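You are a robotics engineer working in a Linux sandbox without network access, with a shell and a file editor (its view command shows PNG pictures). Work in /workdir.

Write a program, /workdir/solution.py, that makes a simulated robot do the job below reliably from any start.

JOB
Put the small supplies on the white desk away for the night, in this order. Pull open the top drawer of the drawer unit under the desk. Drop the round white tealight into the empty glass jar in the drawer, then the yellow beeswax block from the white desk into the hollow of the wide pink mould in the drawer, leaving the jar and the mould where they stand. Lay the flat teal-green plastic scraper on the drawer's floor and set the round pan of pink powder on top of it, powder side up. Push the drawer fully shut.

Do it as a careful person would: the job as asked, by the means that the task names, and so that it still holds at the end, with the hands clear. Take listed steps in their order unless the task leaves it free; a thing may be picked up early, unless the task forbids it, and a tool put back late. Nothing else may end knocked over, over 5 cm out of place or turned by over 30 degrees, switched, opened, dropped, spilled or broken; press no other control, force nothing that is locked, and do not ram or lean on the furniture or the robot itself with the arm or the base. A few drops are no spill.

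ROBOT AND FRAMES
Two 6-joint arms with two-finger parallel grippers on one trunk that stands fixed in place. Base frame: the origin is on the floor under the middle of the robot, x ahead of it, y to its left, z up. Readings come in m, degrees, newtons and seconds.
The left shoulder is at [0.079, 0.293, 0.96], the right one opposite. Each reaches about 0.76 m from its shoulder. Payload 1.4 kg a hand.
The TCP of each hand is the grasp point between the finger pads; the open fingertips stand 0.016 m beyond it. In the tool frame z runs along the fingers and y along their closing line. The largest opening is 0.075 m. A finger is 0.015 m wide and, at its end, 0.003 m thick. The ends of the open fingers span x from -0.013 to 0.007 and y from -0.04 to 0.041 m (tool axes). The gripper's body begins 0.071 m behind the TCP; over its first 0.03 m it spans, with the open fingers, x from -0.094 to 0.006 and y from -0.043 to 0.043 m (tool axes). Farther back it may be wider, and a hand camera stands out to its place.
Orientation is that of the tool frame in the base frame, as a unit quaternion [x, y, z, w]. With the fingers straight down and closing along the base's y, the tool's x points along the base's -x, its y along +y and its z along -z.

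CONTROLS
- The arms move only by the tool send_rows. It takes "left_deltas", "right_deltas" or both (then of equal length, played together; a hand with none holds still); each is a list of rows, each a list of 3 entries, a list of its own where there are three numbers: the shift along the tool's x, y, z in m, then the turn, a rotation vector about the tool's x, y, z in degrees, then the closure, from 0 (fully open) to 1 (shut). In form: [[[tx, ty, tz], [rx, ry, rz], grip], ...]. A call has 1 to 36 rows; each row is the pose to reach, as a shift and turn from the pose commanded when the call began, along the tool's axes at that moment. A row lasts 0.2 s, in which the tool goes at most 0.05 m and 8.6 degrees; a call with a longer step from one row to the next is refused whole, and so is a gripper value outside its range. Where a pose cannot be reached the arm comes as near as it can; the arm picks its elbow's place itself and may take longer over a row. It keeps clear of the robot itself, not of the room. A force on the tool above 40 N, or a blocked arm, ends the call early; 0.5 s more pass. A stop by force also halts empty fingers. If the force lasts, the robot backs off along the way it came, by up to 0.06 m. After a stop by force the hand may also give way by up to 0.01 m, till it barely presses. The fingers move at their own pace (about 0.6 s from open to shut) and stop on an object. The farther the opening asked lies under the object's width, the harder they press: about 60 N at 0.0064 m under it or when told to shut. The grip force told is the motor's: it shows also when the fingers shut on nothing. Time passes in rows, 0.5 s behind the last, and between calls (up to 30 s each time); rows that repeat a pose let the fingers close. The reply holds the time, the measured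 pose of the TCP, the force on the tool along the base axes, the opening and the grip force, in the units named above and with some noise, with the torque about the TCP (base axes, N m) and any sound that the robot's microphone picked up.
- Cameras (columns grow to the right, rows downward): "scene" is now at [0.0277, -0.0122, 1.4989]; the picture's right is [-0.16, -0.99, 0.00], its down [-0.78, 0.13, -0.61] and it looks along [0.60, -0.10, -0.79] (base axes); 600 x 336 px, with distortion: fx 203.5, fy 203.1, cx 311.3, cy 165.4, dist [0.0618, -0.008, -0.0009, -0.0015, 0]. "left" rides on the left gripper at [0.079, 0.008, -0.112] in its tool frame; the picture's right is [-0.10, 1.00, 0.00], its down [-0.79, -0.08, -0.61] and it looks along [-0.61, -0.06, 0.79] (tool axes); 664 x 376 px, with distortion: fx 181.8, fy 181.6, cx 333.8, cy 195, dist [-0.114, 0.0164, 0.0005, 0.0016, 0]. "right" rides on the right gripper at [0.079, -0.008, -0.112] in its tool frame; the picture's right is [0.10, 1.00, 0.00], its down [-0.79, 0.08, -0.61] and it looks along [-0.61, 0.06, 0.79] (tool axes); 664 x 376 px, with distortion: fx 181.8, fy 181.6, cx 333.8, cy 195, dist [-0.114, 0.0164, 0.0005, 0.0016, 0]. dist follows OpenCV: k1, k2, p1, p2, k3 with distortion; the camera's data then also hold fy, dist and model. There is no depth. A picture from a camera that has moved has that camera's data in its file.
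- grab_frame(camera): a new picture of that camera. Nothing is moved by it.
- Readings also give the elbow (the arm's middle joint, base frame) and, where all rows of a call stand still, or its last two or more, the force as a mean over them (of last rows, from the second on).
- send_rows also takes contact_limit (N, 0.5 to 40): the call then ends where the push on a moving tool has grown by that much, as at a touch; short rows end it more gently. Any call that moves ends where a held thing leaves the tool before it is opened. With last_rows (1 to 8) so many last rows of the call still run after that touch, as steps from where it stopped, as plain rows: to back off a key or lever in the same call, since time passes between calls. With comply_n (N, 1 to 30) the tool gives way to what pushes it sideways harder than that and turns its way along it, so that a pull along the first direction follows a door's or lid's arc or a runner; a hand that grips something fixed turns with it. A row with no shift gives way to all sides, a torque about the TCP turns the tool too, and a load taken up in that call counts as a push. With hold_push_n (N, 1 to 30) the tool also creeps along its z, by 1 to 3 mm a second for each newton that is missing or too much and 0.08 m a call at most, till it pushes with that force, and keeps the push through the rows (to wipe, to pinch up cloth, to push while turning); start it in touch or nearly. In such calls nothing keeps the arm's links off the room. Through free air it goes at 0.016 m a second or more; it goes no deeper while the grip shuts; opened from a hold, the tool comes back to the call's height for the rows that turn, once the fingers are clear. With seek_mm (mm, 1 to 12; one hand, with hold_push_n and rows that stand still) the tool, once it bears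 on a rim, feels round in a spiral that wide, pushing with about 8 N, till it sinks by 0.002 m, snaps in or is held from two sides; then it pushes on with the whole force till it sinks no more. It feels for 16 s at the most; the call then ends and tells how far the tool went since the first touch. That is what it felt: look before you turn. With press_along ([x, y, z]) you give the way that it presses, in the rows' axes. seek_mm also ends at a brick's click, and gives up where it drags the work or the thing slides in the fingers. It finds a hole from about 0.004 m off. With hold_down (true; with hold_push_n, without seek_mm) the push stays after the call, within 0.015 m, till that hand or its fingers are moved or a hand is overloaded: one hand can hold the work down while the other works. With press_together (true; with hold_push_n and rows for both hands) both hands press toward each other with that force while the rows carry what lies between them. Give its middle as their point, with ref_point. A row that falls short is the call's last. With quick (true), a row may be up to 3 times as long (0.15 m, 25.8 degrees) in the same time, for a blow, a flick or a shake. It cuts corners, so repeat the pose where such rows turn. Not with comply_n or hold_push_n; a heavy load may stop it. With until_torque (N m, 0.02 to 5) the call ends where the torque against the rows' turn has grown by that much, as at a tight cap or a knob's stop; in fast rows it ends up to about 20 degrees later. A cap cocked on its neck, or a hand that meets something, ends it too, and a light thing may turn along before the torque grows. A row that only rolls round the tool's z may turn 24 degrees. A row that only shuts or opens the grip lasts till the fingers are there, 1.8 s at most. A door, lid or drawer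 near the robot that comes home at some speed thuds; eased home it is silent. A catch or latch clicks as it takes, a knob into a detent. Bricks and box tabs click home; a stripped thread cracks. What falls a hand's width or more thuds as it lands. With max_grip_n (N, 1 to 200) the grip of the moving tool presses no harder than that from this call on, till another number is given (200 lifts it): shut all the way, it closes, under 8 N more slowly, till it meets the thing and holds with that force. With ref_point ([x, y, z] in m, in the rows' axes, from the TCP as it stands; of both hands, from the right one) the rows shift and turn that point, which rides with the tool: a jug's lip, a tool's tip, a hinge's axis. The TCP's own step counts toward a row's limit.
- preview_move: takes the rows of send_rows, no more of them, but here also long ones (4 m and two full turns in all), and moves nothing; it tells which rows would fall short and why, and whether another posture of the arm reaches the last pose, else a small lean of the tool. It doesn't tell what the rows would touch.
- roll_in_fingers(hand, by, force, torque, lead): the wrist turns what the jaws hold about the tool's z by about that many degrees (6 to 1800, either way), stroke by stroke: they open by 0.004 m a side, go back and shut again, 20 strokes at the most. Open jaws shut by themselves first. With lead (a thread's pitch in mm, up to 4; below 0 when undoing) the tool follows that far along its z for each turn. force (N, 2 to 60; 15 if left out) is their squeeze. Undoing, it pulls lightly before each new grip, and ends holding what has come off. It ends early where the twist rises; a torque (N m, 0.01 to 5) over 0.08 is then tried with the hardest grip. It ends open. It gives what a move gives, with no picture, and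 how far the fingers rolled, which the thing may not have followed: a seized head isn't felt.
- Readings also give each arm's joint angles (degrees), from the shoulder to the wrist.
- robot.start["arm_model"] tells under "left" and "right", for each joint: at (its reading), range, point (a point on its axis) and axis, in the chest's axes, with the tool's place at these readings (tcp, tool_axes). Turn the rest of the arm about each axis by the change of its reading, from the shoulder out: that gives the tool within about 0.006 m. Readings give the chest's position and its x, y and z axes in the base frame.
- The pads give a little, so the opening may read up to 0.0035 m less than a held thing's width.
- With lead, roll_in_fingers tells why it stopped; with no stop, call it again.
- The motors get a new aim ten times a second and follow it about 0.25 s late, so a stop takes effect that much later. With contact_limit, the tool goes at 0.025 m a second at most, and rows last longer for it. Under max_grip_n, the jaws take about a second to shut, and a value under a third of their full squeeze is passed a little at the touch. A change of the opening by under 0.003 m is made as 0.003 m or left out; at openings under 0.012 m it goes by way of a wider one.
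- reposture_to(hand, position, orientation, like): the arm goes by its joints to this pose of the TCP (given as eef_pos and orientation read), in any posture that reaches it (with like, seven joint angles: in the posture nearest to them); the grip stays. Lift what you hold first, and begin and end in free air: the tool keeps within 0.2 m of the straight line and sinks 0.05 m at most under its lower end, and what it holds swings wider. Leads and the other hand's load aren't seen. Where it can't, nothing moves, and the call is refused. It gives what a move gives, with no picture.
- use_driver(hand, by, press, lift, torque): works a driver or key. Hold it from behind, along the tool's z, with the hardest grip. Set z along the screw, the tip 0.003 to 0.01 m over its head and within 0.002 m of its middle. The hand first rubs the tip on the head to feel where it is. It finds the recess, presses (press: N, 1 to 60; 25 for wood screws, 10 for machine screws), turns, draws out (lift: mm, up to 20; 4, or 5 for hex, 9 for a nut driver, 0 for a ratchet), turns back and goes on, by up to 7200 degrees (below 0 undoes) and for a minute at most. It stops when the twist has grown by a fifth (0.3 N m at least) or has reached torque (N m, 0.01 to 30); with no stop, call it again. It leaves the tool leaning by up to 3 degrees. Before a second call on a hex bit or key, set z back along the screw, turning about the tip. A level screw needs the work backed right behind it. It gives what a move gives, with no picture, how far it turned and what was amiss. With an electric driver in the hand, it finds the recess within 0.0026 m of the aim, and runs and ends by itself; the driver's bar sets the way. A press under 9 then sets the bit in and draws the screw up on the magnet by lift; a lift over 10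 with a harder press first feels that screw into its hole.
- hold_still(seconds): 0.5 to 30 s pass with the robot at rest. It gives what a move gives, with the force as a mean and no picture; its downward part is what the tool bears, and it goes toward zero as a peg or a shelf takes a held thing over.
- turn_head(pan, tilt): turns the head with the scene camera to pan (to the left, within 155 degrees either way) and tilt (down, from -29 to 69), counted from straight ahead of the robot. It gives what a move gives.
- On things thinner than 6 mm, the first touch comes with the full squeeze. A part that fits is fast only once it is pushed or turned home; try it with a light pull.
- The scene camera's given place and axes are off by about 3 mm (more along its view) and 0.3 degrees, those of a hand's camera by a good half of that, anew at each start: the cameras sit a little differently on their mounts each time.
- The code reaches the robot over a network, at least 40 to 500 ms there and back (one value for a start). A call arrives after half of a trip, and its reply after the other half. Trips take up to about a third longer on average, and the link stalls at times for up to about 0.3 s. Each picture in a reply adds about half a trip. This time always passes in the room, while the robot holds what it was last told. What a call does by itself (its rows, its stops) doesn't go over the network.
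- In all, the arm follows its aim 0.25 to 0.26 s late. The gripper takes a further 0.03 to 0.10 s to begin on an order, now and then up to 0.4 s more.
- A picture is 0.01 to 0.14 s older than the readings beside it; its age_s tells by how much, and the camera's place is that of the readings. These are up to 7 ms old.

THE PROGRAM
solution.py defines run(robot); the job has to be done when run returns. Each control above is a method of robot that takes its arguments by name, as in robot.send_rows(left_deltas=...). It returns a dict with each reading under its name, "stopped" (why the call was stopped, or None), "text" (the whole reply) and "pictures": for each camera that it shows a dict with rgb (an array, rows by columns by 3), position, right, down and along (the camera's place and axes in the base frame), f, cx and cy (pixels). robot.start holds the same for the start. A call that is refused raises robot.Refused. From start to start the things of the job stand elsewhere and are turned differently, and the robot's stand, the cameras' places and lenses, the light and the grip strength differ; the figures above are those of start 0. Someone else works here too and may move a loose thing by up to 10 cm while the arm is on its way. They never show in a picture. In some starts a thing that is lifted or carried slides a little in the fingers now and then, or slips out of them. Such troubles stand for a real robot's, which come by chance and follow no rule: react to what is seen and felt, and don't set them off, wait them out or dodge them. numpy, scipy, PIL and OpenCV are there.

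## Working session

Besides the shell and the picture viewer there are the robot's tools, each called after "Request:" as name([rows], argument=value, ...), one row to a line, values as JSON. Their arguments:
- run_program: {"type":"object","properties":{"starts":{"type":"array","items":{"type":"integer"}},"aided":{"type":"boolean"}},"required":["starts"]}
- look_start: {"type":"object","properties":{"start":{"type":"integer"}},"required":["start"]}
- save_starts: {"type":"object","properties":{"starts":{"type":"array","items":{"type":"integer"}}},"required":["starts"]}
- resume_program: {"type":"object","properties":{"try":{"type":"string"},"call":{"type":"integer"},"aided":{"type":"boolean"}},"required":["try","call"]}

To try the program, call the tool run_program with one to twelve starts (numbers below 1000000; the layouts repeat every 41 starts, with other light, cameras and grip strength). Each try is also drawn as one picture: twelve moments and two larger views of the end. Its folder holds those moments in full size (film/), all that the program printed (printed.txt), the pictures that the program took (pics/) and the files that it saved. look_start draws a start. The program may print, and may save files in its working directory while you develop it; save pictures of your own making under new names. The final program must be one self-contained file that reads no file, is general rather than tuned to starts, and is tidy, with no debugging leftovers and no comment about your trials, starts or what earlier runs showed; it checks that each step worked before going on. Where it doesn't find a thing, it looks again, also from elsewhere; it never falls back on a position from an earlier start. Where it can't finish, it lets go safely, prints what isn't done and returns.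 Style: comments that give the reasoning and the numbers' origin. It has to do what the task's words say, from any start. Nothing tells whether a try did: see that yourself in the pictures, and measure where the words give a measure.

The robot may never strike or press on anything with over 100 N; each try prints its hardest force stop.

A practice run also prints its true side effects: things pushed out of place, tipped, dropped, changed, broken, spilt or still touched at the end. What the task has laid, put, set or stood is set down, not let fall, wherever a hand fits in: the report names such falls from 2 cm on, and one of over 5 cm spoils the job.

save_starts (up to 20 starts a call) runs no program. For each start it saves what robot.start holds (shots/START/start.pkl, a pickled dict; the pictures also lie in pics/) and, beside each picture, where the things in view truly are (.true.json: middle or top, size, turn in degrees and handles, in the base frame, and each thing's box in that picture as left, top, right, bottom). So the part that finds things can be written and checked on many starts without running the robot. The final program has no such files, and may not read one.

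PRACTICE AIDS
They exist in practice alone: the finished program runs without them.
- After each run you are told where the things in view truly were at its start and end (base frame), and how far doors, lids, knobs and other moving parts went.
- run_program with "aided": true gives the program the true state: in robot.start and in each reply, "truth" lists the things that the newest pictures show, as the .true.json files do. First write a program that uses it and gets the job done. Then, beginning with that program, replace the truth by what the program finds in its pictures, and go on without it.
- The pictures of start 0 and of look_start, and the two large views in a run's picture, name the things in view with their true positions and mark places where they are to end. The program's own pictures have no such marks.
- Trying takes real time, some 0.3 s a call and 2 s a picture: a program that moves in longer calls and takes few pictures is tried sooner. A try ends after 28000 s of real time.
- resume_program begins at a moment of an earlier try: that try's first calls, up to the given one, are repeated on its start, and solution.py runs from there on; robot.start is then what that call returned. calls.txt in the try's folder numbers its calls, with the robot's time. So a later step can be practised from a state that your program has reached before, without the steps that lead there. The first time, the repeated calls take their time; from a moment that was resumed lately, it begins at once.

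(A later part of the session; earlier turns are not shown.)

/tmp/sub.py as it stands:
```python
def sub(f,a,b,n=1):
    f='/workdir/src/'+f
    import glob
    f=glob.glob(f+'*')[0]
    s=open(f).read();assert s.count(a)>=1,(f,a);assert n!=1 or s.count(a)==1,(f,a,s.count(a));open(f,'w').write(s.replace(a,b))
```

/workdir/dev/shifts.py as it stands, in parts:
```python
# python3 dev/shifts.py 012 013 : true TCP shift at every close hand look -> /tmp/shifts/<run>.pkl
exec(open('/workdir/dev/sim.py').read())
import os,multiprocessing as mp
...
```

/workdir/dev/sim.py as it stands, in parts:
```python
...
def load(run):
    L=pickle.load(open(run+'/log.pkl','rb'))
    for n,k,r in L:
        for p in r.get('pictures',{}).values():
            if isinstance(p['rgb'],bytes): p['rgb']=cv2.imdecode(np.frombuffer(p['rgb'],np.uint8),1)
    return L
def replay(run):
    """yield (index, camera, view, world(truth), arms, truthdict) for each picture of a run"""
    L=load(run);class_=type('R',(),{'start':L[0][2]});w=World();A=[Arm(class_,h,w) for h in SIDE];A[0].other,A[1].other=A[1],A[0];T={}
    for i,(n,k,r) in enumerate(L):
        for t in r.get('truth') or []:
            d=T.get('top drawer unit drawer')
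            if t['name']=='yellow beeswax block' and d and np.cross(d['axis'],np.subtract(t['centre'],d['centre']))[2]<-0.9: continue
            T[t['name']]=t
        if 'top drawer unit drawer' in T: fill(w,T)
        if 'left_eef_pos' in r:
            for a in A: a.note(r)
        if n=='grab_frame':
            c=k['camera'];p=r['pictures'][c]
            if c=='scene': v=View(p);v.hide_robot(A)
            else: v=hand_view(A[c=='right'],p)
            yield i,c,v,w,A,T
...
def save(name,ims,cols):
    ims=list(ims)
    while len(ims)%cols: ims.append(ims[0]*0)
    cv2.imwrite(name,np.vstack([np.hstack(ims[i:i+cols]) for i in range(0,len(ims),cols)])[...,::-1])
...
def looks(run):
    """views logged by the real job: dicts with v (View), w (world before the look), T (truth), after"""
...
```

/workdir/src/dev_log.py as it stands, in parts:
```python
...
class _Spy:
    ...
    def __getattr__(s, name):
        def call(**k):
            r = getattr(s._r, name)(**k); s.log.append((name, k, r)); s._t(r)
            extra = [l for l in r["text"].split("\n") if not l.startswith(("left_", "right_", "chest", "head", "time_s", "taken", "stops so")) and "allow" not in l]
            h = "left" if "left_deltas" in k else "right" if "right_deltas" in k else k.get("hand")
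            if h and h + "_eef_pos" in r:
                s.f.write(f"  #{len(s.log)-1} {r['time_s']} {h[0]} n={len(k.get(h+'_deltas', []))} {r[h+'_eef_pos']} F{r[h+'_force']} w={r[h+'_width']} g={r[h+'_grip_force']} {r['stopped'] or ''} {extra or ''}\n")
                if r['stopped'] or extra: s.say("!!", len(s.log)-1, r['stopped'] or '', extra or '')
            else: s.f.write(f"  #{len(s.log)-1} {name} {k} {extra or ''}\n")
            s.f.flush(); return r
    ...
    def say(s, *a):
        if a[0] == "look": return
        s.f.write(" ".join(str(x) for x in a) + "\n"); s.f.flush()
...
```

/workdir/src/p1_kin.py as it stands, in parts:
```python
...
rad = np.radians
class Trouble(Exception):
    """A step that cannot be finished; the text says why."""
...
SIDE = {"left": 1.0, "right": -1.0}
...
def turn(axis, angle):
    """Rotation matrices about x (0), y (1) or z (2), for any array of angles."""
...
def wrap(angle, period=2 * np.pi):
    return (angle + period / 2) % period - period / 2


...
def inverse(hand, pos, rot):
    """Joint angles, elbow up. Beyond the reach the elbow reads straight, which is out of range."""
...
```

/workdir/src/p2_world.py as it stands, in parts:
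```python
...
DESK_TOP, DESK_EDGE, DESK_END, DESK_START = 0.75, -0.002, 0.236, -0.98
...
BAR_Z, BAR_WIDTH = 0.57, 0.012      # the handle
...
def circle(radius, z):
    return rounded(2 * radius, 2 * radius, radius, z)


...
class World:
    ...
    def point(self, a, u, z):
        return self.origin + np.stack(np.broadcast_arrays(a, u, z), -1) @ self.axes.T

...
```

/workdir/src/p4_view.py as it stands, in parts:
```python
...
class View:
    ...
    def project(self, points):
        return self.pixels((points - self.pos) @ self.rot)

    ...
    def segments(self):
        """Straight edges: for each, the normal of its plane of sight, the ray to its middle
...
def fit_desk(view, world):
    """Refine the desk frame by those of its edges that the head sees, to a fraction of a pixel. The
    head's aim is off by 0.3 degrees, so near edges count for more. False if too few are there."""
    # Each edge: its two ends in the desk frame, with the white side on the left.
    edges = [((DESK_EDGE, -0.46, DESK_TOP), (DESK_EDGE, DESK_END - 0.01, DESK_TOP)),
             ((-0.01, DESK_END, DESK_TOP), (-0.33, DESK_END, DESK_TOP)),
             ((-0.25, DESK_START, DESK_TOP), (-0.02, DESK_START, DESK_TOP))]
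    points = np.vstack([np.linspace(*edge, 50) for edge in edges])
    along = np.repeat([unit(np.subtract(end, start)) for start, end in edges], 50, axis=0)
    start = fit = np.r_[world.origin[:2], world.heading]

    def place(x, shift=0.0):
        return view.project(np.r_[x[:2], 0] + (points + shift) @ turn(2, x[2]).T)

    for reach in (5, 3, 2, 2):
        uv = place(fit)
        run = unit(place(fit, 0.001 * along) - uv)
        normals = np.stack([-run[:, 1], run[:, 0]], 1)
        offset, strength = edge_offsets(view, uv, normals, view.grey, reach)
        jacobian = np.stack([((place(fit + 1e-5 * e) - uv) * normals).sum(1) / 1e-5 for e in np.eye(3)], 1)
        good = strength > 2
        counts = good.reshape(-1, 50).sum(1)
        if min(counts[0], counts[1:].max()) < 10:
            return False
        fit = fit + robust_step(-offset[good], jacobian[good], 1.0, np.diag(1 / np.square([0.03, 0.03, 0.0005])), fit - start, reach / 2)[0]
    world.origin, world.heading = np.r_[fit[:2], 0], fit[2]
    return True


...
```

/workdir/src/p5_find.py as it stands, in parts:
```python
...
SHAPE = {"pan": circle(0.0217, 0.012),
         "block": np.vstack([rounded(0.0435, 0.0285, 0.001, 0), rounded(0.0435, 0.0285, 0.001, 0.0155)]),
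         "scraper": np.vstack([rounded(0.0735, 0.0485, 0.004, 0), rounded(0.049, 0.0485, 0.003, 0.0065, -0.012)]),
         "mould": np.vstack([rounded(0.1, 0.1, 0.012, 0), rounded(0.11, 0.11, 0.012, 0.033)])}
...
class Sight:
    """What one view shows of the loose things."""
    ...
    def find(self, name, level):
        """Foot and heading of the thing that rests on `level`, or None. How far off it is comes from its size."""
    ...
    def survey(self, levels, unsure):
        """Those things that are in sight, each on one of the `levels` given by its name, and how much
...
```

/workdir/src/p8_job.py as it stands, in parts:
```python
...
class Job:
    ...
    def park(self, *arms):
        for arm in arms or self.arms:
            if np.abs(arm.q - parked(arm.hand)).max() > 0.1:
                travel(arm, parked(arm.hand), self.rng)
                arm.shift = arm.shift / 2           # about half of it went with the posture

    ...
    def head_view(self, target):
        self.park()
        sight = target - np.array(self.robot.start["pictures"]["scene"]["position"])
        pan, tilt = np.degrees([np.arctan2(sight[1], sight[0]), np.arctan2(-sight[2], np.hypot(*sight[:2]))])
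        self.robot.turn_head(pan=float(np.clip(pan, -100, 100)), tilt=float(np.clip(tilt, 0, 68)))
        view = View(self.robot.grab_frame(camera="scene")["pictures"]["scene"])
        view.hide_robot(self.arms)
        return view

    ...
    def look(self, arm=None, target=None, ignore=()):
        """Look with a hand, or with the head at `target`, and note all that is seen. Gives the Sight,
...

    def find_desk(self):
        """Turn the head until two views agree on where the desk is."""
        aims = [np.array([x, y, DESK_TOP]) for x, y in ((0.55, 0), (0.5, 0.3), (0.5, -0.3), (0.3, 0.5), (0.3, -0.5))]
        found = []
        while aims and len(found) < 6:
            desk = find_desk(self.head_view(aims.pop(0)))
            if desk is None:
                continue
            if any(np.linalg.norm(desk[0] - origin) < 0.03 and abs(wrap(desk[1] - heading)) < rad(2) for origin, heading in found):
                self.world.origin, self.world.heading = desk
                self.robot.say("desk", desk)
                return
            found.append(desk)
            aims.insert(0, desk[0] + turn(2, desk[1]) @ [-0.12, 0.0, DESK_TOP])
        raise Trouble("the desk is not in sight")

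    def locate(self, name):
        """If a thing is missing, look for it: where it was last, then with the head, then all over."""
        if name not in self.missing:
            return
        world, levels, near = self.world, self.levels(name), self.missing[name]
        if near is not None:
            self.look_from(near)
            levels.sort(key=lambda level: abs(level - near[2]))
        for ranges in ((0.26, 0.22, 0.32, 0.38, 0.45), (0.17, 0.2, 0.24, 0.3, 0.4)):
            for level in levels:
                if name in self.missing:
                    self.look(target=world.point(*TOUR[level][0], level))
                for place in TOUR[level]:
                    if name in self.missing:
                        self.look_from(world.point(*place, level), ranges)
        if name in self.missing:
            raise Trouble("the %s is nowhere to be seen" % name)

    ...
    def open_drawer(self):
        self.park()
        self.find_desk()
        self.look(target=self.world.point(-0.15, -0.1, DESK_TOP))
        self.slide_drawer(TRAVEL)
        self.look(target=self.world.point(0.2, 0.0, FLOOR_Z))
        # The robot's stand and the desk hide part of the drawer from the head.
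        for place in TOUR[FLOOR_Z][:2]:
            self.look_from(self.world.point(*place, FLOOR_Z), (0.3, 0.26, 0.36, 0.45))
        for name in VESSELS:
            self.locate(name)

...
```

```bash
cd /workdir && cat > /tmp/e3.py <<'EOF'
exec(open('/tmp/sub.py').read())
sub('p4','np.square([0.03, 0.03, 0.0005])','np.square([0.03, 0.03, 0.002])')
s=open('/workdir/src/p8_job.py').read();i=s.index('    def find_desk(self):');j=s.index('    def locate(')
s=s[:i]+'''    def find_desk(self):
        """Turn the head until something looks like the desk, still does when it is looked at
        squarely, and has some of the job's things on it."""
        world = self.world
        for x, y in ((0.55, 0), (0.5, -0.3), (0.5, 0.3), (0.9, 0), (0.3, -0.5), (0.3, 0.5), (0.9, -0.5), (0.9, 0.5)):
            glimpse = find_desk(self.head_view(np.array([x, y, DESK_TOP])))
            if glimpse is None:
                continue
            target = glimpse[0] + turn(2, glimpse[1]) @ [-0.12, -0.1, DESK_TOP]
            view = self.head_view(target)
            desk = find_desk(view)
            if desk is None or np.linalg.norm(desk[0] - glimpse[0]) > 0.05 or abs(wrap(desk[1] - glimpse[1])) > rad(2):
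                continue
            world.origin, world.heading = desk
            if fit_desk(view, world):
                self.look(target=target)
            self.robot.say("desk", world.origin, np.degrees(world.heading), list(world.things))
            if len(world.things) >= 2:
                return
            world.origin, world.things, self.missing = None, {}, dict.fromkeys(self.sought)
        raise Trouble("the desk is not in sight")

'''+s[j:]
open('/workdir/src/p8_job.py','w').write(s)
sub('p8','''        self.park()
        self.find_desk()
        self.look(target=self.world.point(-0.15, -0.1, DESK_TOP))
''','''        self.find_desk()
''')
EOF
python3 /tmp/e3.py; grep -v '^  #' runs/016_start21/trace.txt | cut -c1-200
```

```text
desk (array([0.6434, 0.0309, 0.    ]), np.float64(-2.353148891150628))
L8 head tea[0,1] blo[2,-1] scr[0,0] pan[-1,0] rol  1.0s
slide left [0.6451 0.0304 0.569 ] [ 0.8346 -0.247  -0.4924] 0.11888888888888889
held 0.0 [-0.0032 -0.0032 -0.0015] [-0.0018 -0.0005  0.0064]
!! 16 stopped in row 16 (left hand): the arm was blocked; the commanded pose is now the measured one ['stops so far: 1', 'stopped in row 16 (left hand): the arm was blocked; the commanded pose is now 
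drift -0.006417434691586842
!! 18  ['stops so far: 1']
!! 19  ['stops so far: 1']
slide right [0.6161 0.0602 0.5687] [ 0.54    0.5433 -0.6428] 0.11888888888888889
!! 20  ['stops so far: 1']
!! 21  ['stops so far: 1']
!! 22  ['stops so far: 1']
!! 24  ['stops so far: 1']
!! 25  ['stops so far: 1']
!! 26  ['stops so far: 1']
held 0.0115 [ 0.0042  0.0043 -0.003 ] [-0.0002  0.0005  0.0006]
!! 27  ['stops so far: 1']
opening 0.10844597205016544 0.10844597205016544 0 0.0115
!! 28  ['stops so far: 1']
!! 29  ['stops so far: 1']
!! 30  ['stops so far: 1']
drift 0.0032331324080347493
!! 32  ['stops so far: 1']
slide right [ 0.568  -0.0444  0.5693] [ 0.5292  0.7788 -0.3368] 0.535
!! 33  ['stops so far: 1']
!! 34  ['stops so far: 1']
!! 36  ['stops so far: 1']
!! 37  ['stops so far: 1']
!! 38  ['stops so far: 1']
held 0.0113 [0.0042 0.0043 0.    ] [ 0.0001 -0.0002 -0.0004]
!! 39  ['stops so far: 1']
!! 40  ['stops so far: 1']
!! 41  ['stops so far: 1']
!! 42  ['stops so far: 1']
!! 43  ['stops so far: 1']
!! 44  ['stops so far: 1']
!! 45  ['stops so far: 1']
opening 0.535 0.5309914197878021 2 0.0113
!! 46  ['stops so far: 1']
!! 47  ['stops so far: 1']
!! 48  ['stops so far: 1']
drift 0.004105216132658384
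!! 50  ['stops so far: 1']
L52 head jar[2,0] mou[0,0] tea[-2,3] blo[1,2] scr[-2,2] pan[-1,2] rol peg  0.9s
!! 53  ['stops so far: 1']
!! 54  ['stops so far: 1']
L55 r jar[2,0] mou[0,0] rol peg sh[-1 -3  2] 0.2s
!! 56  ['stops so far: 1']
!! 57  ['stops so far: 1']
L58 r rol peg sh[-1 -3  2] 1.1s
move tealight right [50. 50. 30.  0.] [ 0.6147 -0.0807  0.603 ] True
!! 59  ['stops so far: 1']
!! 60  ['stops so far: 1']
L61 r tea[-1,3] rol peg sh[-6 -4 -3] 0.7s
!! 62  ['stops so far: 1']
L63 r tea[0,4] rol peg sh[-10  -6  -1] 0.6s
move tealight right [55. 55. 30.  0.] [ 0.6147 -0.0807  0.603 ] True
!! 64  ['stops so far: 1']
!! 65  ['stops so far: 1']
L66 r tea[-1,3] blo[0,1] rol peg sh[-5 -3 -1] 0.3s
!! 67  ['stops so far: 1']
L68 r tea[-1,3] rol peg sh[-5 -3 -3] 0.5s
!! 69  ['stops so far: 1']
!! 70  ['stops so far: 1']
!! 71  ['stops so far: 1']
!! 72  ['stops so far: 1']
grip 0.0368 0.038 [0.0018 0.0003 0.0028]
!! 73  ['stops so far: 1']
!! 74  ['stops so far: 1']
L75 r jar[0,0] rol peg sh[ 1 -4  0] 0.2s
!! 76  ['stops so far: 1']
L77 r jar[-1,0] rol peg sh[ 5 -4 -2] 0.3s
!! 78  ['stops so far: 1']
L79 r jar[-1,0] rol peg sh[ 5 -4 -4] 0.3s
!! 80  ['stops so far: 1']
!! 81  ['stops so far: 1']
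!! 82  ['stops so far: 1']
!! 83  ['stops so far: 1']
!! 84  ['stops so far: 1']
release 0.0368 [-0.0002  0.0006 -0.0002]
!! 85  ['stops so far: 1']
!! 86  ['stops so far: 1']
!! 87  ['stops so far: 1']
L88 r jar[-1,1] rol peg sh[ 6 -4 -4] 0.9s
in jar 0.61658454
drag block right [ 0.7282 -0.011   0.7785] [ 0.7519  0.3252 -0.5736] [-0.085   0.1472  0.    ]
!! 89  ['stops so far: 1']
!! 90  ['stops so far: 1']
L91 r blo[2,1] rol peg sh[ 0 -3 -1] 0.9s
!! 92  ['stops so far: 1']
L93 r blo[2,0] rol peg sh[-3  0 -1] 0.8s
drag block right [ 0.732  -0.0148  0.7785] [ 0.6432  0.5073 -0.5736] [-0.085   0.1472  0.    ]
!! 94  ['stops so far: 1']
!! 95  ['stops so far: 1']
L96 r jar[-1,1] mou[0,0] blo[2,4] scr[-2,2] rol peg sh[ 2 -2  0] 0.3s
!! 97  ['stops so far: 1']
L98 r jar[-1,1] mou[0,0] blo[1,4] rol peg sh[ 2 -2  3] 0.3s
!! 99  ['stops so far: 1']
!! 100  ['stops so far: 1']
!! 101  ['stops so far: 1']
!! 102  ['stops so far: 1']
!! 103  ['stops so far: 1']
!! 104  ['stops so far: 1']
!! 105  ['stops so far: 1']
!! 106  ['stops so far: 1']
!! 107  ['stops so far: 1']
!! 108  ['stops so far: 1']
!! 109  ['stops so far: 1']
!! 110  ['stops so far: 1']
!! 111  ['stops so far: 1']
!! 112  ['stops so far: 1']
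borne [-0.0004  0.0002  0.0026]
!! 113  ['stops so far: 1']
!! 114  ['stops so far: 1']
L115 r mou[0,0] blo[-1,0] scr[-2,2] rol peg sh[-2 -2  0] 0.5s
move block left [ 45.      45.     317.0727 330.    ] [0.5434 0.0276 0.569 ] True
!! 116  ['stops so far: 1']
!! 117  ['stops so far: 1']
!! 118  ['stops so far: 1']
!! 119  ['stops so far: 1']
L120 l jar[-1,1] blo[0,1] scr[0,0] rol peg sh[-6  2  5] 1.0s
move block left [ 50.     50.    316.742 330.   ] [0.5434 0.0276 0.569 ] True
!! 121  ['stops so far: 1']
!! 122  ['stops so far: 1']
L123 l blo[1,1] rol peg sh[-14   2  -7] 0.9s
!! 124  ['stops so far: 1']
L125 l blo[1,1] rol peg sh[-9  2  0] 0.8s
!! 126  ['stops so far: 1']
L127 l blo[1,1] rol peg sh[-8  2  0] 0.7s
!! 128  ['stops so far: 1']
!! 129  ['stops so far: 1']
!! 130  ['stops so far: 1']
!! 131  ['stops so far: 1']
!! 132  ['stops so far: 1']
!! 133  ['stops so far: 1']
!! 134  ['stops so far: 1']
!! 135  ['stops so far: 1']
!! 136  ['stops so far: 1']
!! 137  ['stops so far: 1']
!! 138  ['stops so far: 1']
grip 0.0292 0.03 [-0.0001 -0.0005  0.0014]
!! 139  ['stops so far: 1']
!! 140  ['stops so far: 1']
L141 l rol peg sh[-8  2  0] 0.3s
!! 142  ['stops so far: 1']
L143 l mou[0,-1] rol peg sh[-4  6  3] 0.3s
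!! 144  ['stops so far: 1']
L145 l mou[-1,-2] rol peg sh[-3  8  3] 0.5s
!! 146  ['stops so far: 1']
!! 147  ['stops so far: 1']
!! 148  ['stops so far: 1']
!! 149  ['stops so far: 1']
!! 150  ['stops so far: 1']
!! 151  ['stops so far: 1']
!! 152  ['stops so far: 1']
!! 153  ['stops so far: 1']
!! 154  ['stops so far: 1']
!! 155  ['stops so far: 1']
release 0.0292 [ 0.004  -0.0024  0.0038]
!! 156  ['stops so far: 1']
!! 157  ['stops so far: 1']
!! 158  ['stops so far: 1']
L159 l mou[0,-2] rol peg sh[-4  9  3] 0.4s
in mould 1311 1961
drag scraper left [0.7534 0.2585 0.7695] [ 0.7759 -0.2627 -0.5736] [-0.0383  0.0321  0.    ]
!! 160  ['stops so far: 1']
!! 161  ['stops so far: 1']
L162 l scr[0,2] pan[0,2] rol peg sh[-10  -1  -1] 0.2s
!! 163  ['stops so far: 1']
L164 l pan[-1,3] rol peg sh[-3 -8 17] 0.2s
!! 165  ['stops so far: 1']
L166 l scr[42,-22] rol peg sh[-3 -8 22] 0.2s
!! 167  ['stops so far: 1']
!! 168  ['stops so far: 1']
!! 169  ['stops so far: 1']
```

```bash
cd /workdir && sed -n '/^slide left/,/^drift/p' runs/016_start21/trace.txt | cut -c1-170; cat > /tmp/v4.py <<'EOF'
exec(open('/workdir/dev/sim.py').read())
ims=[]
for i,c,v,w,A,T in replay('runs/016_start21'):
    if i in (11,17,23):
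        im=v.rgb.astype(np.uint8).copy()
        for p in v.project(w.point(w.opening,np.linspace(-.085,.085,9),BAR_Z)): cv2.circle(im,tuple(np.int32(p).tolist()),1,(255,0,0),-1)
        ims.append(im);print(i,c,w.opening)
    if i>23:break
save('/tmp/a.png',ims,2)
EOF
python3 /tmp/v4.py
```

```text
slide left [0.6451 0.0304 0.569 ] [ 0.8346 -0.247  -0.4924] 0.11888888888888889
  #9 17.7 l n=3 [0.0684, 0.5255, 1.0264] F[0.9, -1.1, -1.2] w=0.0421 g=0.0  
  #10 25.7 l n=36 [0.5998, 0.044, 0.5966] F[-3.1, 2.2, 4.6] w=0.0421 g=0.0  
  #11 grab_frame {'camera': 'left'} 
  #12 29.2 l n=11 [0.6306, 0.0417, 0.5604] F[-6.3, 2.6, 4.7] w=0.0421 g=0.1  
  #13 32.6 l n=13 [0.6171, 0.0545, 0.5073] F[5.2, -2.6, -7.6] w=0.0421 g=0.0  
  #14 35.9 l n=7 [0.65, 0.0338, 0.5535] F[1.8, -1.2, 2.2] w=0.0 g=0.1  
held 0.0 [-0.0032 -0.0032 -0.0015] [-0.0018 -0.0005  0.0064]
  #15 37.4 l n=3 [0.6361, 0.0426, 0.5337] F[-3.2, 2.0, 4.5] w=0.0421 g=0.2  
  #16 41.8 l n=16 [0.5818, 0.0621, 0.5602] F[-4.9, 2.4, 1.8] w=0.0421 g=0.3 stopped in row 16 (left hand): the arm was blocked; the commanded pose is now the measured one
!! 16 stopped in row 16 (left hand): the arm was blocked; the commanded pose is now the measured one ['stops so far: 1', 'stopped in row 16 (left hand): the arm was block
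  #17 grab_frame {'camera': 'left'} 
drift -0.006417434691586842
11 left 0.0
17 left 0.0009
23 right 0.0009
```

View /tmp/a.png

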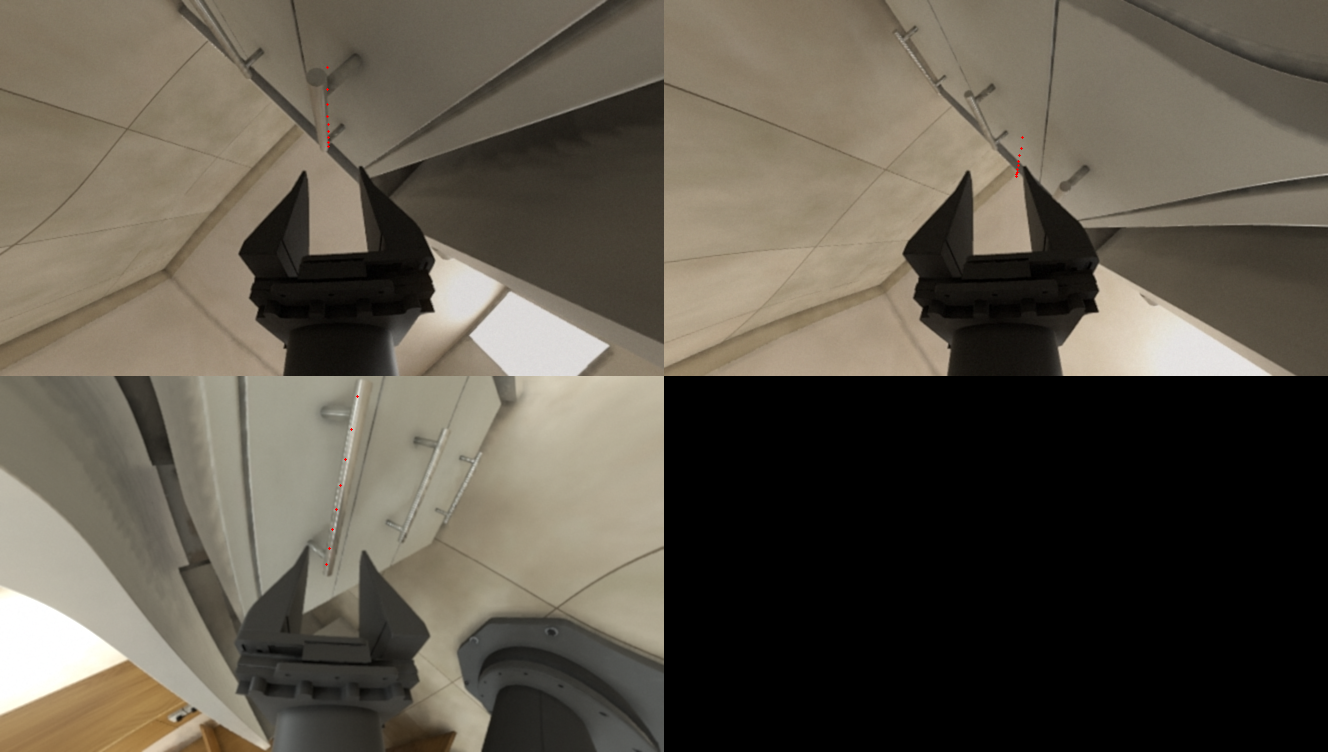

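```bash
cd /workdir && cat > /tmp/v5.py <<'EOF'
exec(open('/workdir/dev/sim.py').read())
L=load('runs/016_start21')
for i in range(10,17):
    n,k,r=L[i]
    if 'left_eef_pos' in r:
        q=inverse('left',np.array(r['left_eef_pos']),Rotation.from_quat(r['left_orientation']).as_matrix())
        print(i,r['left_joint angles'],np.degrees(q).round(1),Rotation.from_quat(r['left_orientation']).as_matrix()[:,2], len(k['left_deltas']),np.round(k['left_deltas'][-1][0],3),np.round(k['left_deltas'][-1][1],1))
for i,c,v,w,A,T in replay('runs/016_start21'):
    if c=='left': print(i,np.degrees(A[0].offset),np.degrees(np.sqrt(np.diag(A[0].offset_cov))))
    if i>125: break
EOF
python3 /tmp/v5.py
```

```text
10 [31.8, 90.5, 0.0, 72.4, -42.5, 103.7, -40.1] [-31.8  90.5  72.5 -42.6  13.8  40.1] [ 0.838 -0.24  -0.491] 36 [ 0.519 -0.546  0.37 ] [ 45.9 -67.7 129.1]
12 [29.9, 102.7, 0.0, 46.5, -23.2, 100.9, -42.4] [-29.9 102.7  46.5 -23.3  10.9  42.4] [ 0.784 -0.233 -0.575] 11 [ 0.021 -0.009  0.044] [5.1 4.2 2.3]
13 [29.4, 117.8, 0.0, 21.8, -6.8, 100.5, -42.6] [-29.4 117.7  22.   -6.9  10.5  42.6] [ 0.717 -0.195 -0.669] 13 [ 0.02  -0.017  0.019] [2.6 3.  0.6]
14 [29.4, 114.8, 0.0, 22.0, -12.2, 99.9, -42.6] [-29.4 114.8  22.  -12.2   9.9  42.6] [ 0.791 -0.249 -0.558] 7 [0. 0. 0.] [0. 0. 0.]
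15 [29.4, 115.8, 0.0, 21.9, -9.1, 100.2, -42.8] [-29.4 115.9  21.9  -9.2  10.2  42.8] [ 0.757 -0.224 -0.614] 3 [0. 0. 0.] [0. 0. 0.]
16 [30.7, 93.0, 0.0, 72.0, -38.0, 101.5, -41.9] [-30.7  92.9  72.  -37.9  11.4  41.9] [ 0.774 -0.229 -0.59 ] 16 [-0.006 -0.001 -0.057] [-3.3 -3.4 -1.1]
11 [ 0.181 -5.677  0.309 -1.146] [1.42  0.215 1.295 0.635]
17 [ 1.33  -5.35  -1.011 -1.166] [1.351 0.324 1.216 0.681]
120 [ 0.89  -6.051 -0.182 -0.701] [0.849 0.268 0.633 0.53 ]
123 [ 0.436 -5.502  0.489 -1.278] [0.791 0.286 0.567 0.539]
125 [ 0.162 -5.607  0.496 -1.043] [0.77  0.295 0.547 0.562]
127 [ 0.126 -5.622  0.494 -1.009] [0.778 0.306 0.547 0.588]
```

```bash
cd /workdir && cat > /tmp/v6.py <<'EOF'
exec(open('/workdir/dev/sim.py').read())
ims=[]
for d in looks('016_start21'):
    if d['i'] in (162,164,166):
        v=d['v'];im=v.rgb.astype(np.uint8).copy();im[v.hidden>0]//=2
        for n in ('scraper','pan'):
            t=d['T'][n];P=SHAPE[n]@turn(2,rad(t['yaw'])).T+[*t['centre'][:2],.75]
            for p in v.project(P): cv2.circle(im,tuple(np.int32(p).tolist()),0,(255,0,0),-1)
        s=Sight(v,d['w']);print(d['i'],d['pose'][0],d['shift'],[(n,s.find(n,.75)) for n in ('scraper','pan')],d['T']['scraper']['centre'],d['T']['pan']['centre'])
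        ims.append(im)
save('/tmp/a.png',ims,2)
EOF
python3 /tmp/v6.py; sed -n '/^drag scraper/,$p' runs/016_start21/trace.txt | grep -v '!!' | cut -c1-130; cat /tmp/t5.py
```

```text
162 [0.743 0.248 0.796] [-0.01  -0.001 -0.001] [('scraper', array([0.765, 0.257, 0.751, 5.183])), ('pan', array([0.652, 0.248, 0.749, 0.047]))] [0.766, 0.254, 0.753] [0.652, 0.247, 0.756]
164 [0.751 0.254 0.789] [-0.003 -0.008  0.017] [('scraper', array([0.761, 0.252, 0.739, 5.184])), ('pan', array([ 0.651,  0.249,  0.749, -0.131]))] [0.766, 0.254, 0.753] [0.652, 0.247, 0.756]
166 [0.754 0.256 0.811] [-0.003 -0.008  0.022] [('scraper', array([0.808, 0.232, 0.746, 0.452])), ('pan', None)] [0.766, 0.254, 0.753] [0.652, 0.247, 0.756]
drag scraper left [0.7534 0.2585 0.7695] [ 0.7759 -0.2627 -0.5736] [-0.0383  0.0321  0.    ]
  #160 325.3 l n=3 [0.5345, 0.0211, 0.6191] F[1.7, -1.0, -1.9] w=0.0 g=9.6  ['stops so far: 1']
  #161 330.8 l n=22 [0.7628, 0.2484, 0.7749] F[7.6, -1.0, -2.0] w=0.0 g=10.7  ['stops so far: 1']
  #162 grab_frame {'camera': 'left'} 
L162 l scr[0,2] pan[0,2] rol peg sh[-10  -1  -1] 0.2s
  #163 333.2 l n=6 [0.763, 0.2591, 0.7499] F[3.8, -0.6, -1.0] w=0.0 g=9.8  ['stops so far: 1']
  #164 grab_frame {'camera': 'left'} 
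L164 l pan[-1,3] rol peg sh[-3 -8 17] 0.2s
  #165 335.6 l n=6 [0.766, 0.2619, 0.7679] F[-10.3, 0.7, 1.9] w=0.0 g=10.6  ['stops so far: 1']
  #166 grab_frame {'camera': 'left'} 
L166 l scr[42,-22] rol peg sh[-3 -8 22] 0.2s
  #167 338.6 l n=3 [0.7705, 0.2632, 0.7708] F[-2.3, 0.0, 1.0] w=0.02 g=0.0  ['stops so far: 1']
  #168 345.7 l n=31 [0.0663, 0.5288, 1.0191] F[0.1, -0.1, -0.5] w=0.02 g=0.1  ['stops so far: 1']
  #169 347.2 r n=3 [0.0655, -0.5283, 1.0246] F[0.8, -2.2, 1.3] w=0.02 g=0.2  ['stops so far: 1']
exec(open('/workdir/dev/sim.py').read())
print(tilt_of(pointing(.3,.4)),heading_of(pointing(.3,.4)))
from collections import Counter
C=Counter()
for s in range(40):
    w,A=setup(s);o=[]
    for goal in (TRAVEL,0):
        while abs(w.opening-goal)>.01:
            p=plan_slide(A,w,goal)
            if p is None: o.append('NONE');break
            o.append(f"{p[0].hand[0]}{p[3]:.2f}");w.slide_to(p[3])
    C[(round(np.degrees(w.heading)/45)*45,' '.join(o))]+=1
for k in sorted(C): print(k,C[k])
```

View /tmp/a.png

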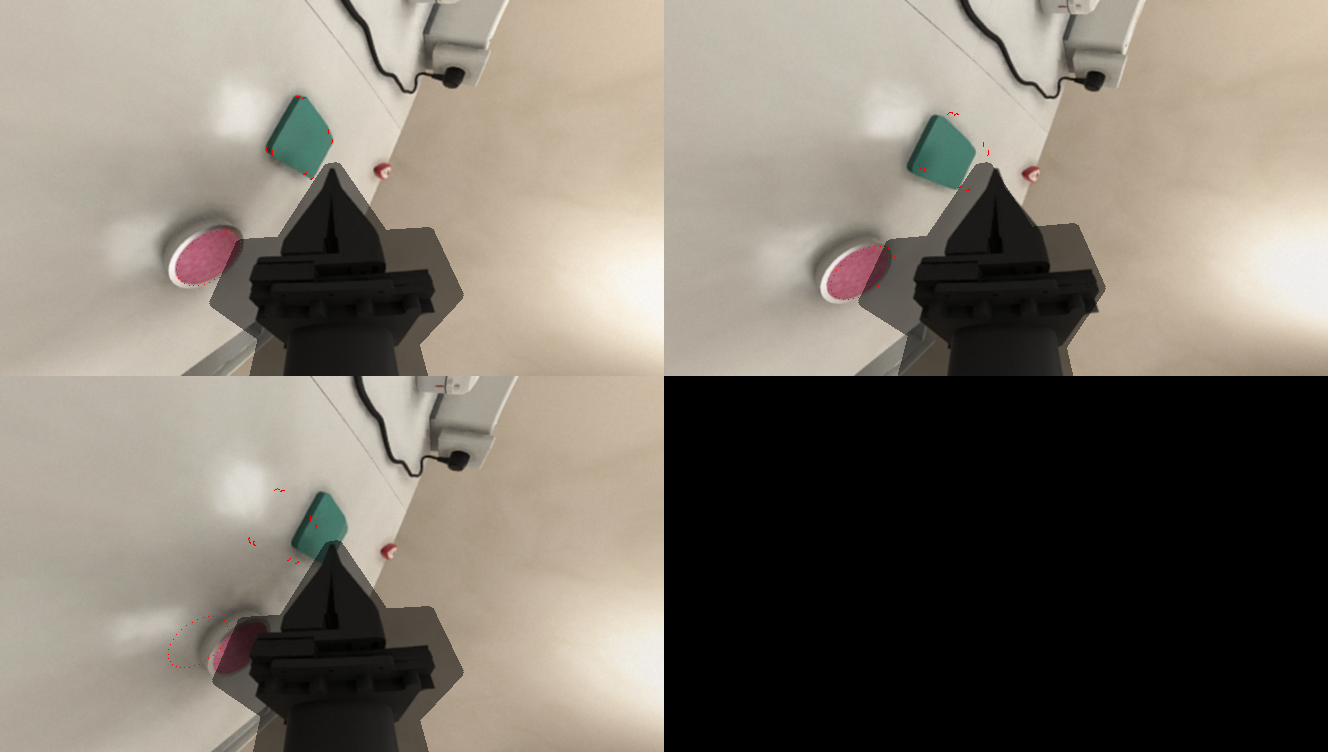

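```bash
cd /workdir && cat > /tmp/v7.py <<'EOF'
exec(open('/workdir/dev/sim.py').read())
import os
for run in sorted(glob.glob('runs/016_*')+glob.glob('runs/014_*')):
    if run.endswith(('13','14')): continue
    prev={};O={'left':[],'right':[]}
    for i,c,v,w,A,T in replay(run):
        if c=='scene': continue
        a=A[c=='right'];o=np.degrees(a.offset)
        if c in prev and np.abs(o-prev[c]).max()>2.2: print(run,i,c,prev[c].round(1),o.round(1),len(v.segments()[2]))
        prev[c]=o;O[c].append(o)
    print(run[5:],*[(c[0],len(o),np.median(o,0).round(1).tolist(),np.std(o,0).round(1).tolist()) for c,o in O.items() if o])
EOF
python3 /tmp/v7.py
```

```text
014_start1 ('l', 29, [0.4, -2.3, 0.7, 1.3], [0.4, 0.3, 0.3, 0.2]) ('r', 6, [-0.8, 2.1, 2.0, -0.5], [0.6, 0.2, 0.6, 0.4])
014_start11 ('l', 13, [-0.3, -3.5, 1.7, 3.0], [0.5, 0.2, 0.1, 0.5]) ('r', 3, [-0.7, 3.7, -1.3, -2.5], [0.4, 0.2, 0.4, 0.2])
014_start2 ('l', 25, [0.4, 3.6, -0.5, -1.6], [0.3, 0.3, 0.4, 0.4]) ('r', 8, [-0.5, -1.3, 0.0, -0.6], [0.3, 0.4, 0.2, 0.2])
014_start22 ('l', 37, [-0.0, -1.7, 0.2, -0.8], [0.2, 0.2, 0.5, 0.3]) ('r', 17, [0.3, 1.6, 1.4, -1.1], [0.6, 0.1, 0.7, 0.5])
014_start3 ('l', 19, [0.0, 3.0, -2.4, -0.8], [0.1, 0.2, 0.2, 0.2]) ('r', 26, [-0.6, 3.6, 0.8, 0.2], [0.3, 0.3, 0.2, 0.3])
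014_start4 ('l', 7, [0.4, -1.8, -2.5, 1.9], [0.9, 0.3, 0.7, 0.7]) ('r', 39, [-0.3, 1.1, 0.5, -0.0], [0.5, 0.4, 0.8, 0.7])
014_start5 ('l', 30, [-0.1, -0.2, 0.1, 1.4], [0.2, 0.2, 0.2, 0.2]) ('r', 4, [0.2, 2.6, -1.8, -3.9], [0.3, 0.2, 0.4, 0.3])
014_start6 ('l', 16, [-0.4, 3.7, 1.4, -1.8], [0.5, 0.2, 0.2, 0.2]) ('r', 23, [-0.8, 0.1, 2.0, -2.1], [0.4, 0.3, 0.4, 0.3])
016_start10 ('l', 18, [0.6, 1.2, -2.4, 0.2], [0.5, 0.1, 0.4, 0.2]) ('r', 13, [-0.3, 0.3, 0.4, -4.0], [0.4, 0.2, 0.4, 0.4])
016_start11 ('l', 25, [-0.2, -3.6, 1.5, 3.4], [0.5, 0.4, 0.4, 0.7]) ('r', 5, [-0.9, 3.8, -0.8, -2.5], [0.3, 0.2, 0.4, 0.3])
016_start12 ('l', 10, [-0.2, 2.7, 0.6, 1.7], [0.2, 0.1, 0.2, 0.3]) ('r', 26, [-0.4, 1.2, 0.6, -0.2], [0.2, 0.2, 0.2, 0.2])
016_start17 ('l', 19, [-0.0, 4.4, -0.1, -0.5], [0.2, 0.2, 0.3, 0.2]) ('r', 18, [-1.1, -2.9, 2.5, -0.9], [0.5, 0.2, 0.5, 0.3])
016_start21 ('l', 13, [0.1, -5.8, 0.6, -1.1], [0.4, 0.2, 0.5, 0.1]) ('r', 19, [-0.2, 1.5, 0.9, -4.3], [0.6, 0.3, 0.5, 0.4])
016_start22 ('l', 28, [-0.0, -1.6, 0.3, -0.8], [0.2, 0.2, 0.3, 0.2]) ('r', 16, [0.4, 1.7, 1.4, -1.2], [0.4, 0.1, 0.6, 0.4])
016_start3 ('l', 26, [0.2, 3.0, -2.5, -0.8], [0.2, 0.2, 0.2, 0.2]) ('r', 13, [-0.6, 3.7, 0.7, 0.2], [0.2, 0.2, 0.2, 0.3])
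runs/016_start9 44 left [-0.6 -1.5 -1.1  3.1] [ 0.4 -3.9 -0.6  5.8] 66
016_start9 ('l', 26, [0.7, -3.7, -0.9, 6.0], [0.6, 0.9, 0.1, 1.1]) ('r', 4, [-0.7, -0.0, 0.8, -4.1], [0.6, 0.1, 0.7, 0.3])
```

```bash
cd /workdir && cat > /tmp/v8.py <<'EOF'
exec(open('/workdir/dev/sim.py').read())
D={d['i']:d for d in looks('016_start21') if d['i']>=159}
for i,c,v,w,A,T in replay('runs/016_start21'):
    if i>=159:
        s=Sight(v,w);d=D[i]
        print(i,'cam',v.pos,d['v'].pos,'drot',Rotation.from_matrix(v.rot.T@d['v'].rot).as_rotvec(degrees=True),'q',np.degrees(A[0].q).round(0),[(n,s.find(n,.75)) for n in ('scraper','pan')])
        if i==164:
            v2=d['v'];v2.pos=v2.pos-(d['shift']-D[162]['shift']);s=Sight(v2,d['w']);print([(n,s.find(n,.75)) for n in ('scraper','pan')],s.survey({'scraper':[.75],'pan':[.75]},.01))
EOF
python3 /tmp/v8.py
```

```text
159 cam [0.416 0.084 0.649] [0.412 0.092 0.651] drot [ 0.013  0.174 -0.007] q [-30.  74.  85. -24.  -0.   1.] [('scraper', None), ('pan', None)]
162 cam [0.69  0.354 0.858] [0.68  0.354 0.857] drot [ 0.14   0.072 -0.075] q [ -5.  80.  38.  15. -13.  89.] [('scraper', array([0.775, 0.257, 0.752, 5.18 ])), ('pan', array([ 0.662,  0.249,  0.75 , -0.06 ]))]
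164 cam [0.695 0.367 0.843] [0.692 0.36  0.86 ] drot [ 0.14   0.072 -0.076] q [ -4.  87.  28.  20. -14.  90.] [('scraper', array([0.753, 0.268, 0.737, 5.194])), ('pan', array([ 0.654,  0.256,  0.732, -0.3  ]))]
[('scraper', None), ('pan', array([ 0.644,  0.256,  0.731, -0.297]))] ({'pan': <__main__.Thing object at 0x7f4960eeecc0>}, np.float64(0.018127826395562024))
166 cam [0.693 0.371 0.848] [0.69  0.364 0.87 ] drot [ 0.142  0.07  -0.074] q [ -3.  81.  40.  11. -15.  90.] [('scraper', None), ('pan', None)]
```

```bash
cd /workdir && cat > /tmp/v9.py <<'EOF'
exec(open('/workdir/dev/sim.py').read())
for run in sorted(glob.glob('runs/016_*')+glob.glob('runs/014_*')):
    L=load(run);out=[];cam={}
    for i,(n,k,r) in enumerate(L):
        if i==0:
            for h in SIDE:
                p=r['pictures'][h];R=Rotation.from_quat(r[h+'_orientation']).as_matrix();cam[h]=(np.array(p['position'])-r[h+'_eef_pos'])@R
        if 'left_eef_pos' in r: last=r
        if n=='grab_frame' and k['camera']!='scene':
            h=k['camera'];p=r['pictures'][h];R=Rotation.from_quat(last[h+'_orientation']).as_matrix()
            d=np.array(p['position'])-(np.array(last[h+'_eef_pos'])+R@cam[h])
            if np.linalg.norm(d)>.0015: out.append((i,(1000*d).round().astype(int).tolist(),p.get('age_s'),round(last[h+'_joint angles'][3])))
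    print(run[5:],out)
print(L[i-1][2].keys(), [x for x in L if x[0]=='grab_frame'][0][2].keys(),p.keys())
EOF
python3 /tmp/v9.py
```

```text
014_start1 [(158, [2, -1, 1], 0.022, 24)]
014_start11 []
014_start2 [(140, [-1, 0, -1], 0.047, 60)]
014_start22 [(26, [1, -1, 1], 0.131, 106), (215, [-1, 0, -2], 0.116, 42)]
014_start3 []
014_start4 []
014_start5 []
014_start6 [(142, [-2, 0, -4], 0.027, 29), (146, [1, 0, 1], 0.03, 29)]
016_start10 [(12, [2, -1, 2], 0.108, 70), (68, [0, 1, 1], 0.129, 67)]
016_start11 []
016_start12 []
016_start13 []
016_start14 []
016_start17 []
016_start21 [(17, [2, -1, 1], 0.02, 72), (120, [-1, 0, -2], 0.041, 32), (123, [-1, 0, -2], 0.016, 42), (125, [1, 0, 0], 0.019, 35), (164, [5, 0, 7], 0.012, 28), (166, [1, 1, 0], 0.034, 40)]
016_start22 [(47, [1, -1, 1], 0.114, 31), (195, [-1, 0, -2], 0.113, 41), (230, [0, -2, 1], 0.109, 82)]
016_start3 []
016_start9 []
dict_keys(['stopped', 'text', 'taken', 'truth', 'pictures']) dict_keys(['stopped', 'text', 'taken', 'truth', 'pictures']) dict_keys(['position', 'right', 'down', 'along', 'f', 'cx', 'cy', 'fy', 'dist', 'model', 'age_s', 'rgb'])
```

```bash
cd /workdir && cat > /tmp/v10.py <<'EOF'
exec(open('/workdir/dev/sim.py').read())
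def show(run,h,a,b):
    L=load('runs/'+run);cmd=None
    for i,(n,k,r) in enumerate(L):
        if h+'_eef_pos' not in r: continue
        P=np.array(r[h+'_eef_pos']);R=Rotation.from_quat(r[h+'_orientation']).as_matrix()
        if cmd is None: cmd=(P,R)
        if h+'_deltas' in k:
            d=k[h+'_deltas'][-1];cmd=(cmd[0]+cmd[1]@d[0],cmd[1]@Rotation.from_rotvec(d[1],degrees=True).as_matrix())
            if r['stopped'] or 'out of reach' in r['text']: cmd=(P,R)
            if a<=i<=b:
                qc,q=inverse(h,*cmd),inverse(h,P,R)
                print(i,len(k[h+'_deltas']),(P*1000).round().astype(int),((cmd[0]-P)*1000).round().astype(int),np.degrees(q[1:4]).round(1),np.degrees(qc-q).round(1))
show(sys.argv[1],sys.argv[2],int(sys.argv[3]),int(sys.argv[4]))
EOF
python3 /tmp/v10.py 016_start21 left 10 16;python3 /tmp/v10.py 016_start21 left 124 165
```

```text
10 36 [600  44 597] [ 0 -1 -2] [ 90.5  72.5 -42.6] [-0.1  0.6 -0.3 -0.6 -0.2  0.4]
12 11 [631  42 560] [-2  3 -5] [102.7  46.5 -23.3] [ 0.2  0.7 -0.5  0.4 -0.1  0.2]
13 13 [617  54 507] [14 -5 16] [117.7  22.   -6.9] [ 0.2 -0.1 -2.5  0.1 -0.1  0.1]
14 7 [650  34 554] [-19  15 -30] [114.8  22.  -12.2] [ 0.2  2.9 -2.5  5.4  0.5  0.1]
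15 3 [636  43 534] [ -5   7 -10] [115.9  21.9  -9.2] [ 0.2  1.8 -2.4  2.4  0.2 -0.1]
16 16 [582  62 560] [0 0 0] [ 92.9  72.  -37.9] [0. 0. 0. 0. 0. 0.]
124 4 [682 129 786] [ -3   5 -11] [76.1 35.  29.6] [ 0.4  0.8  0.6 -0.2 -0.3  0.5]
126 4 [675 132 775] [4 3 4] [73.7 42.3 24.8] [ 0.4  0.7 -2.2  1.1 -0.2  0.5]
128 4 [679 132 767] [ -3   4 -13] [74.8 42.3 22.9] [ 0.3  1.5 -0.4  0.3 -0.   0.1]
129 2 [677 133 758] [ -4   5 -11] [76.1 41.3 23.4] [ 0.4  0.8  0.4  0.  -0.2  0.4]
130 2 [676 134 758] [1 3 5] [75.7 42.5 22.6] [ 0.3 -0.5  0.   0.4 -0.4  0.6]
131 2 [678 134 761] [2 2 8] [76.  41.1 23.6] [ 0.3 -1.1  0.6 -0.  -0.3  0.5]
132 2 [677 130 757] [ -5   1 -10] [75.3 43.8 20.6] [ 0.   1.2 -1.   1.4 -0.1  0.5]
133 2 [678 132 755] [ -6   3 -12] [76.9 40.6 23.3] [0.  0.7 0.7 0.3 0.3 0.4]
134 2 [677 132 755] [-2  3 -3] [76.1 42.4 21.7] [ 0.1 -0.1  0.5  0.4  0.5  0.3]
135 2 [679 132 755] [-2  3 -3] [76.5 41.7 22. ] [ 0.3  0.1  0.1  0.5 -0.   0.3]
136 2 [678 133 755] [-3  3  0] [76.6 41.3 22.5] [ 0.3 -0.6  1.   0.2 -0.3  0.2]
137 2 [676 133 753] [-1  2  1] [75.7 43.7 21. ] [ 0.2  0.  -0.5  1.1 -0.3  0.2]
138 7 [676 133 754] [-1  3  0] [75.8 43.2 21.4] [ 0.3 -0.1  0.   0.7 -0.1  0.3]
139 7 [675 133 794] [ 3  2 12] [72.4 40.6 28.1] [ 0.1 -0.6 -1.3  1.4  0.3  0.4]
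140 16 [561   4 657] [-3  0 -7] [ 71.9  78.2 -14.6] [-0.2  0.9 -0.2 -0.2  0.2 -0.3]
142 6 [562  16 623] [-3  4 -8] [ 77.2  76.5 -18.1] [ 0.3  0.8  0.3 -0.7 -0.6  0.4]
144 6 [536  19 632] [ 1 -2  6] [ 72.1  86.8 -23.6] [-0.3 -1.   0.6  0.   0.5 -0.3]
146 6 [542  25 593] [-3  4 -6] [ 79.9  80.8 -25.3] [ 0.3  0.6  0.   0.1 -0.4  0.2]
147 4 [546  28 577] [-4  5 -7] [ 83.3  77.3 -25. ] [ 0.4  0.6  0.4 -0.3 -0.5  0.2]
148 2 [548  28 578] [-1  4  1] [ 83.3  77.2 -25.2] [ 0.4 -0.6  1.1 -0.3 -0.4  0.3]
149 2 [544  30 576] [-1  3  2] [ 83.2  78.1 -25.7] [ 0.4 -0.6  0.8  0.1 -0.5  0.3]
150 2 [555  27 579] [ -8   7 -11] [ 84.2  75.5 -25.4] [ 0.3  0.8  0.5  0.4 -0.5  0.3]
151 2 [551  30 572] [-13   9 -15] [ 84.8  75.6 -25.5] [ 0.2  0.9  1.1  0.6 -0.1  0.2]
152 2 [549  28 572] [-19  10 -18] [ 84.8  75.8 -25.8] [-0.1  1.   1.5  1.   0.3  0. ]
153 2 [549  28 572] [-22  13 -22] [ 84.7  76.3 -26.5] [-0.   1.2  1.3  2.1  0.4 -0. ]
154 2 [549  28 572] [-15  11 -18] [ 84.9  75.6 -25.3] [ 0.1  1.3  0.4  1.8  0.5 -0.1]
155 2 [550  29 572] [-19  13 -21] [ 84.9  75.6 -25.3] [ 0.2  1.3  1.   1.8  0.4 -0.1]
156 3 [544  34 564] [-13   9 -14] [ 85.4  75.7 -24.2] [ 0.1  0.9  1.   0.6  0.2 -0. ]
157 7 [539  19 622] [-4  1  2] [ 74.4  84.7 -23.7] [-0.1 -0.9  1.2  0.4 -0.1 -0.1]
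158 3 [535  20 620] [-1  0  4] [ 74.3  85.4 -23.9] [-0.  -0.9  0.5  0.6 -0.1 -0.1]
160 3 [534  21 619] [ 0 -1  5] [ 74.3  85.5 -23.7] [-0.1 -0.8  0.4  0.4 -0.1  0. ]
161 22 [763 248 775] [2 3 9] [80.2 38.  14.6] [ 0.2 -0.3 -1.6  2.  -0.1  0.7]
163 6 [763 259 750] [ 6  4 14] [86.9 28.3 20. ] [ 0.3 -1.1  0.6 -1.4  0.2  0.6]
165 6 [766 262 768] [  0   5 -10] [80.7 39.8 10.8] [ 0.4  1.8 -1.8  0.7  0.   0.7]
```

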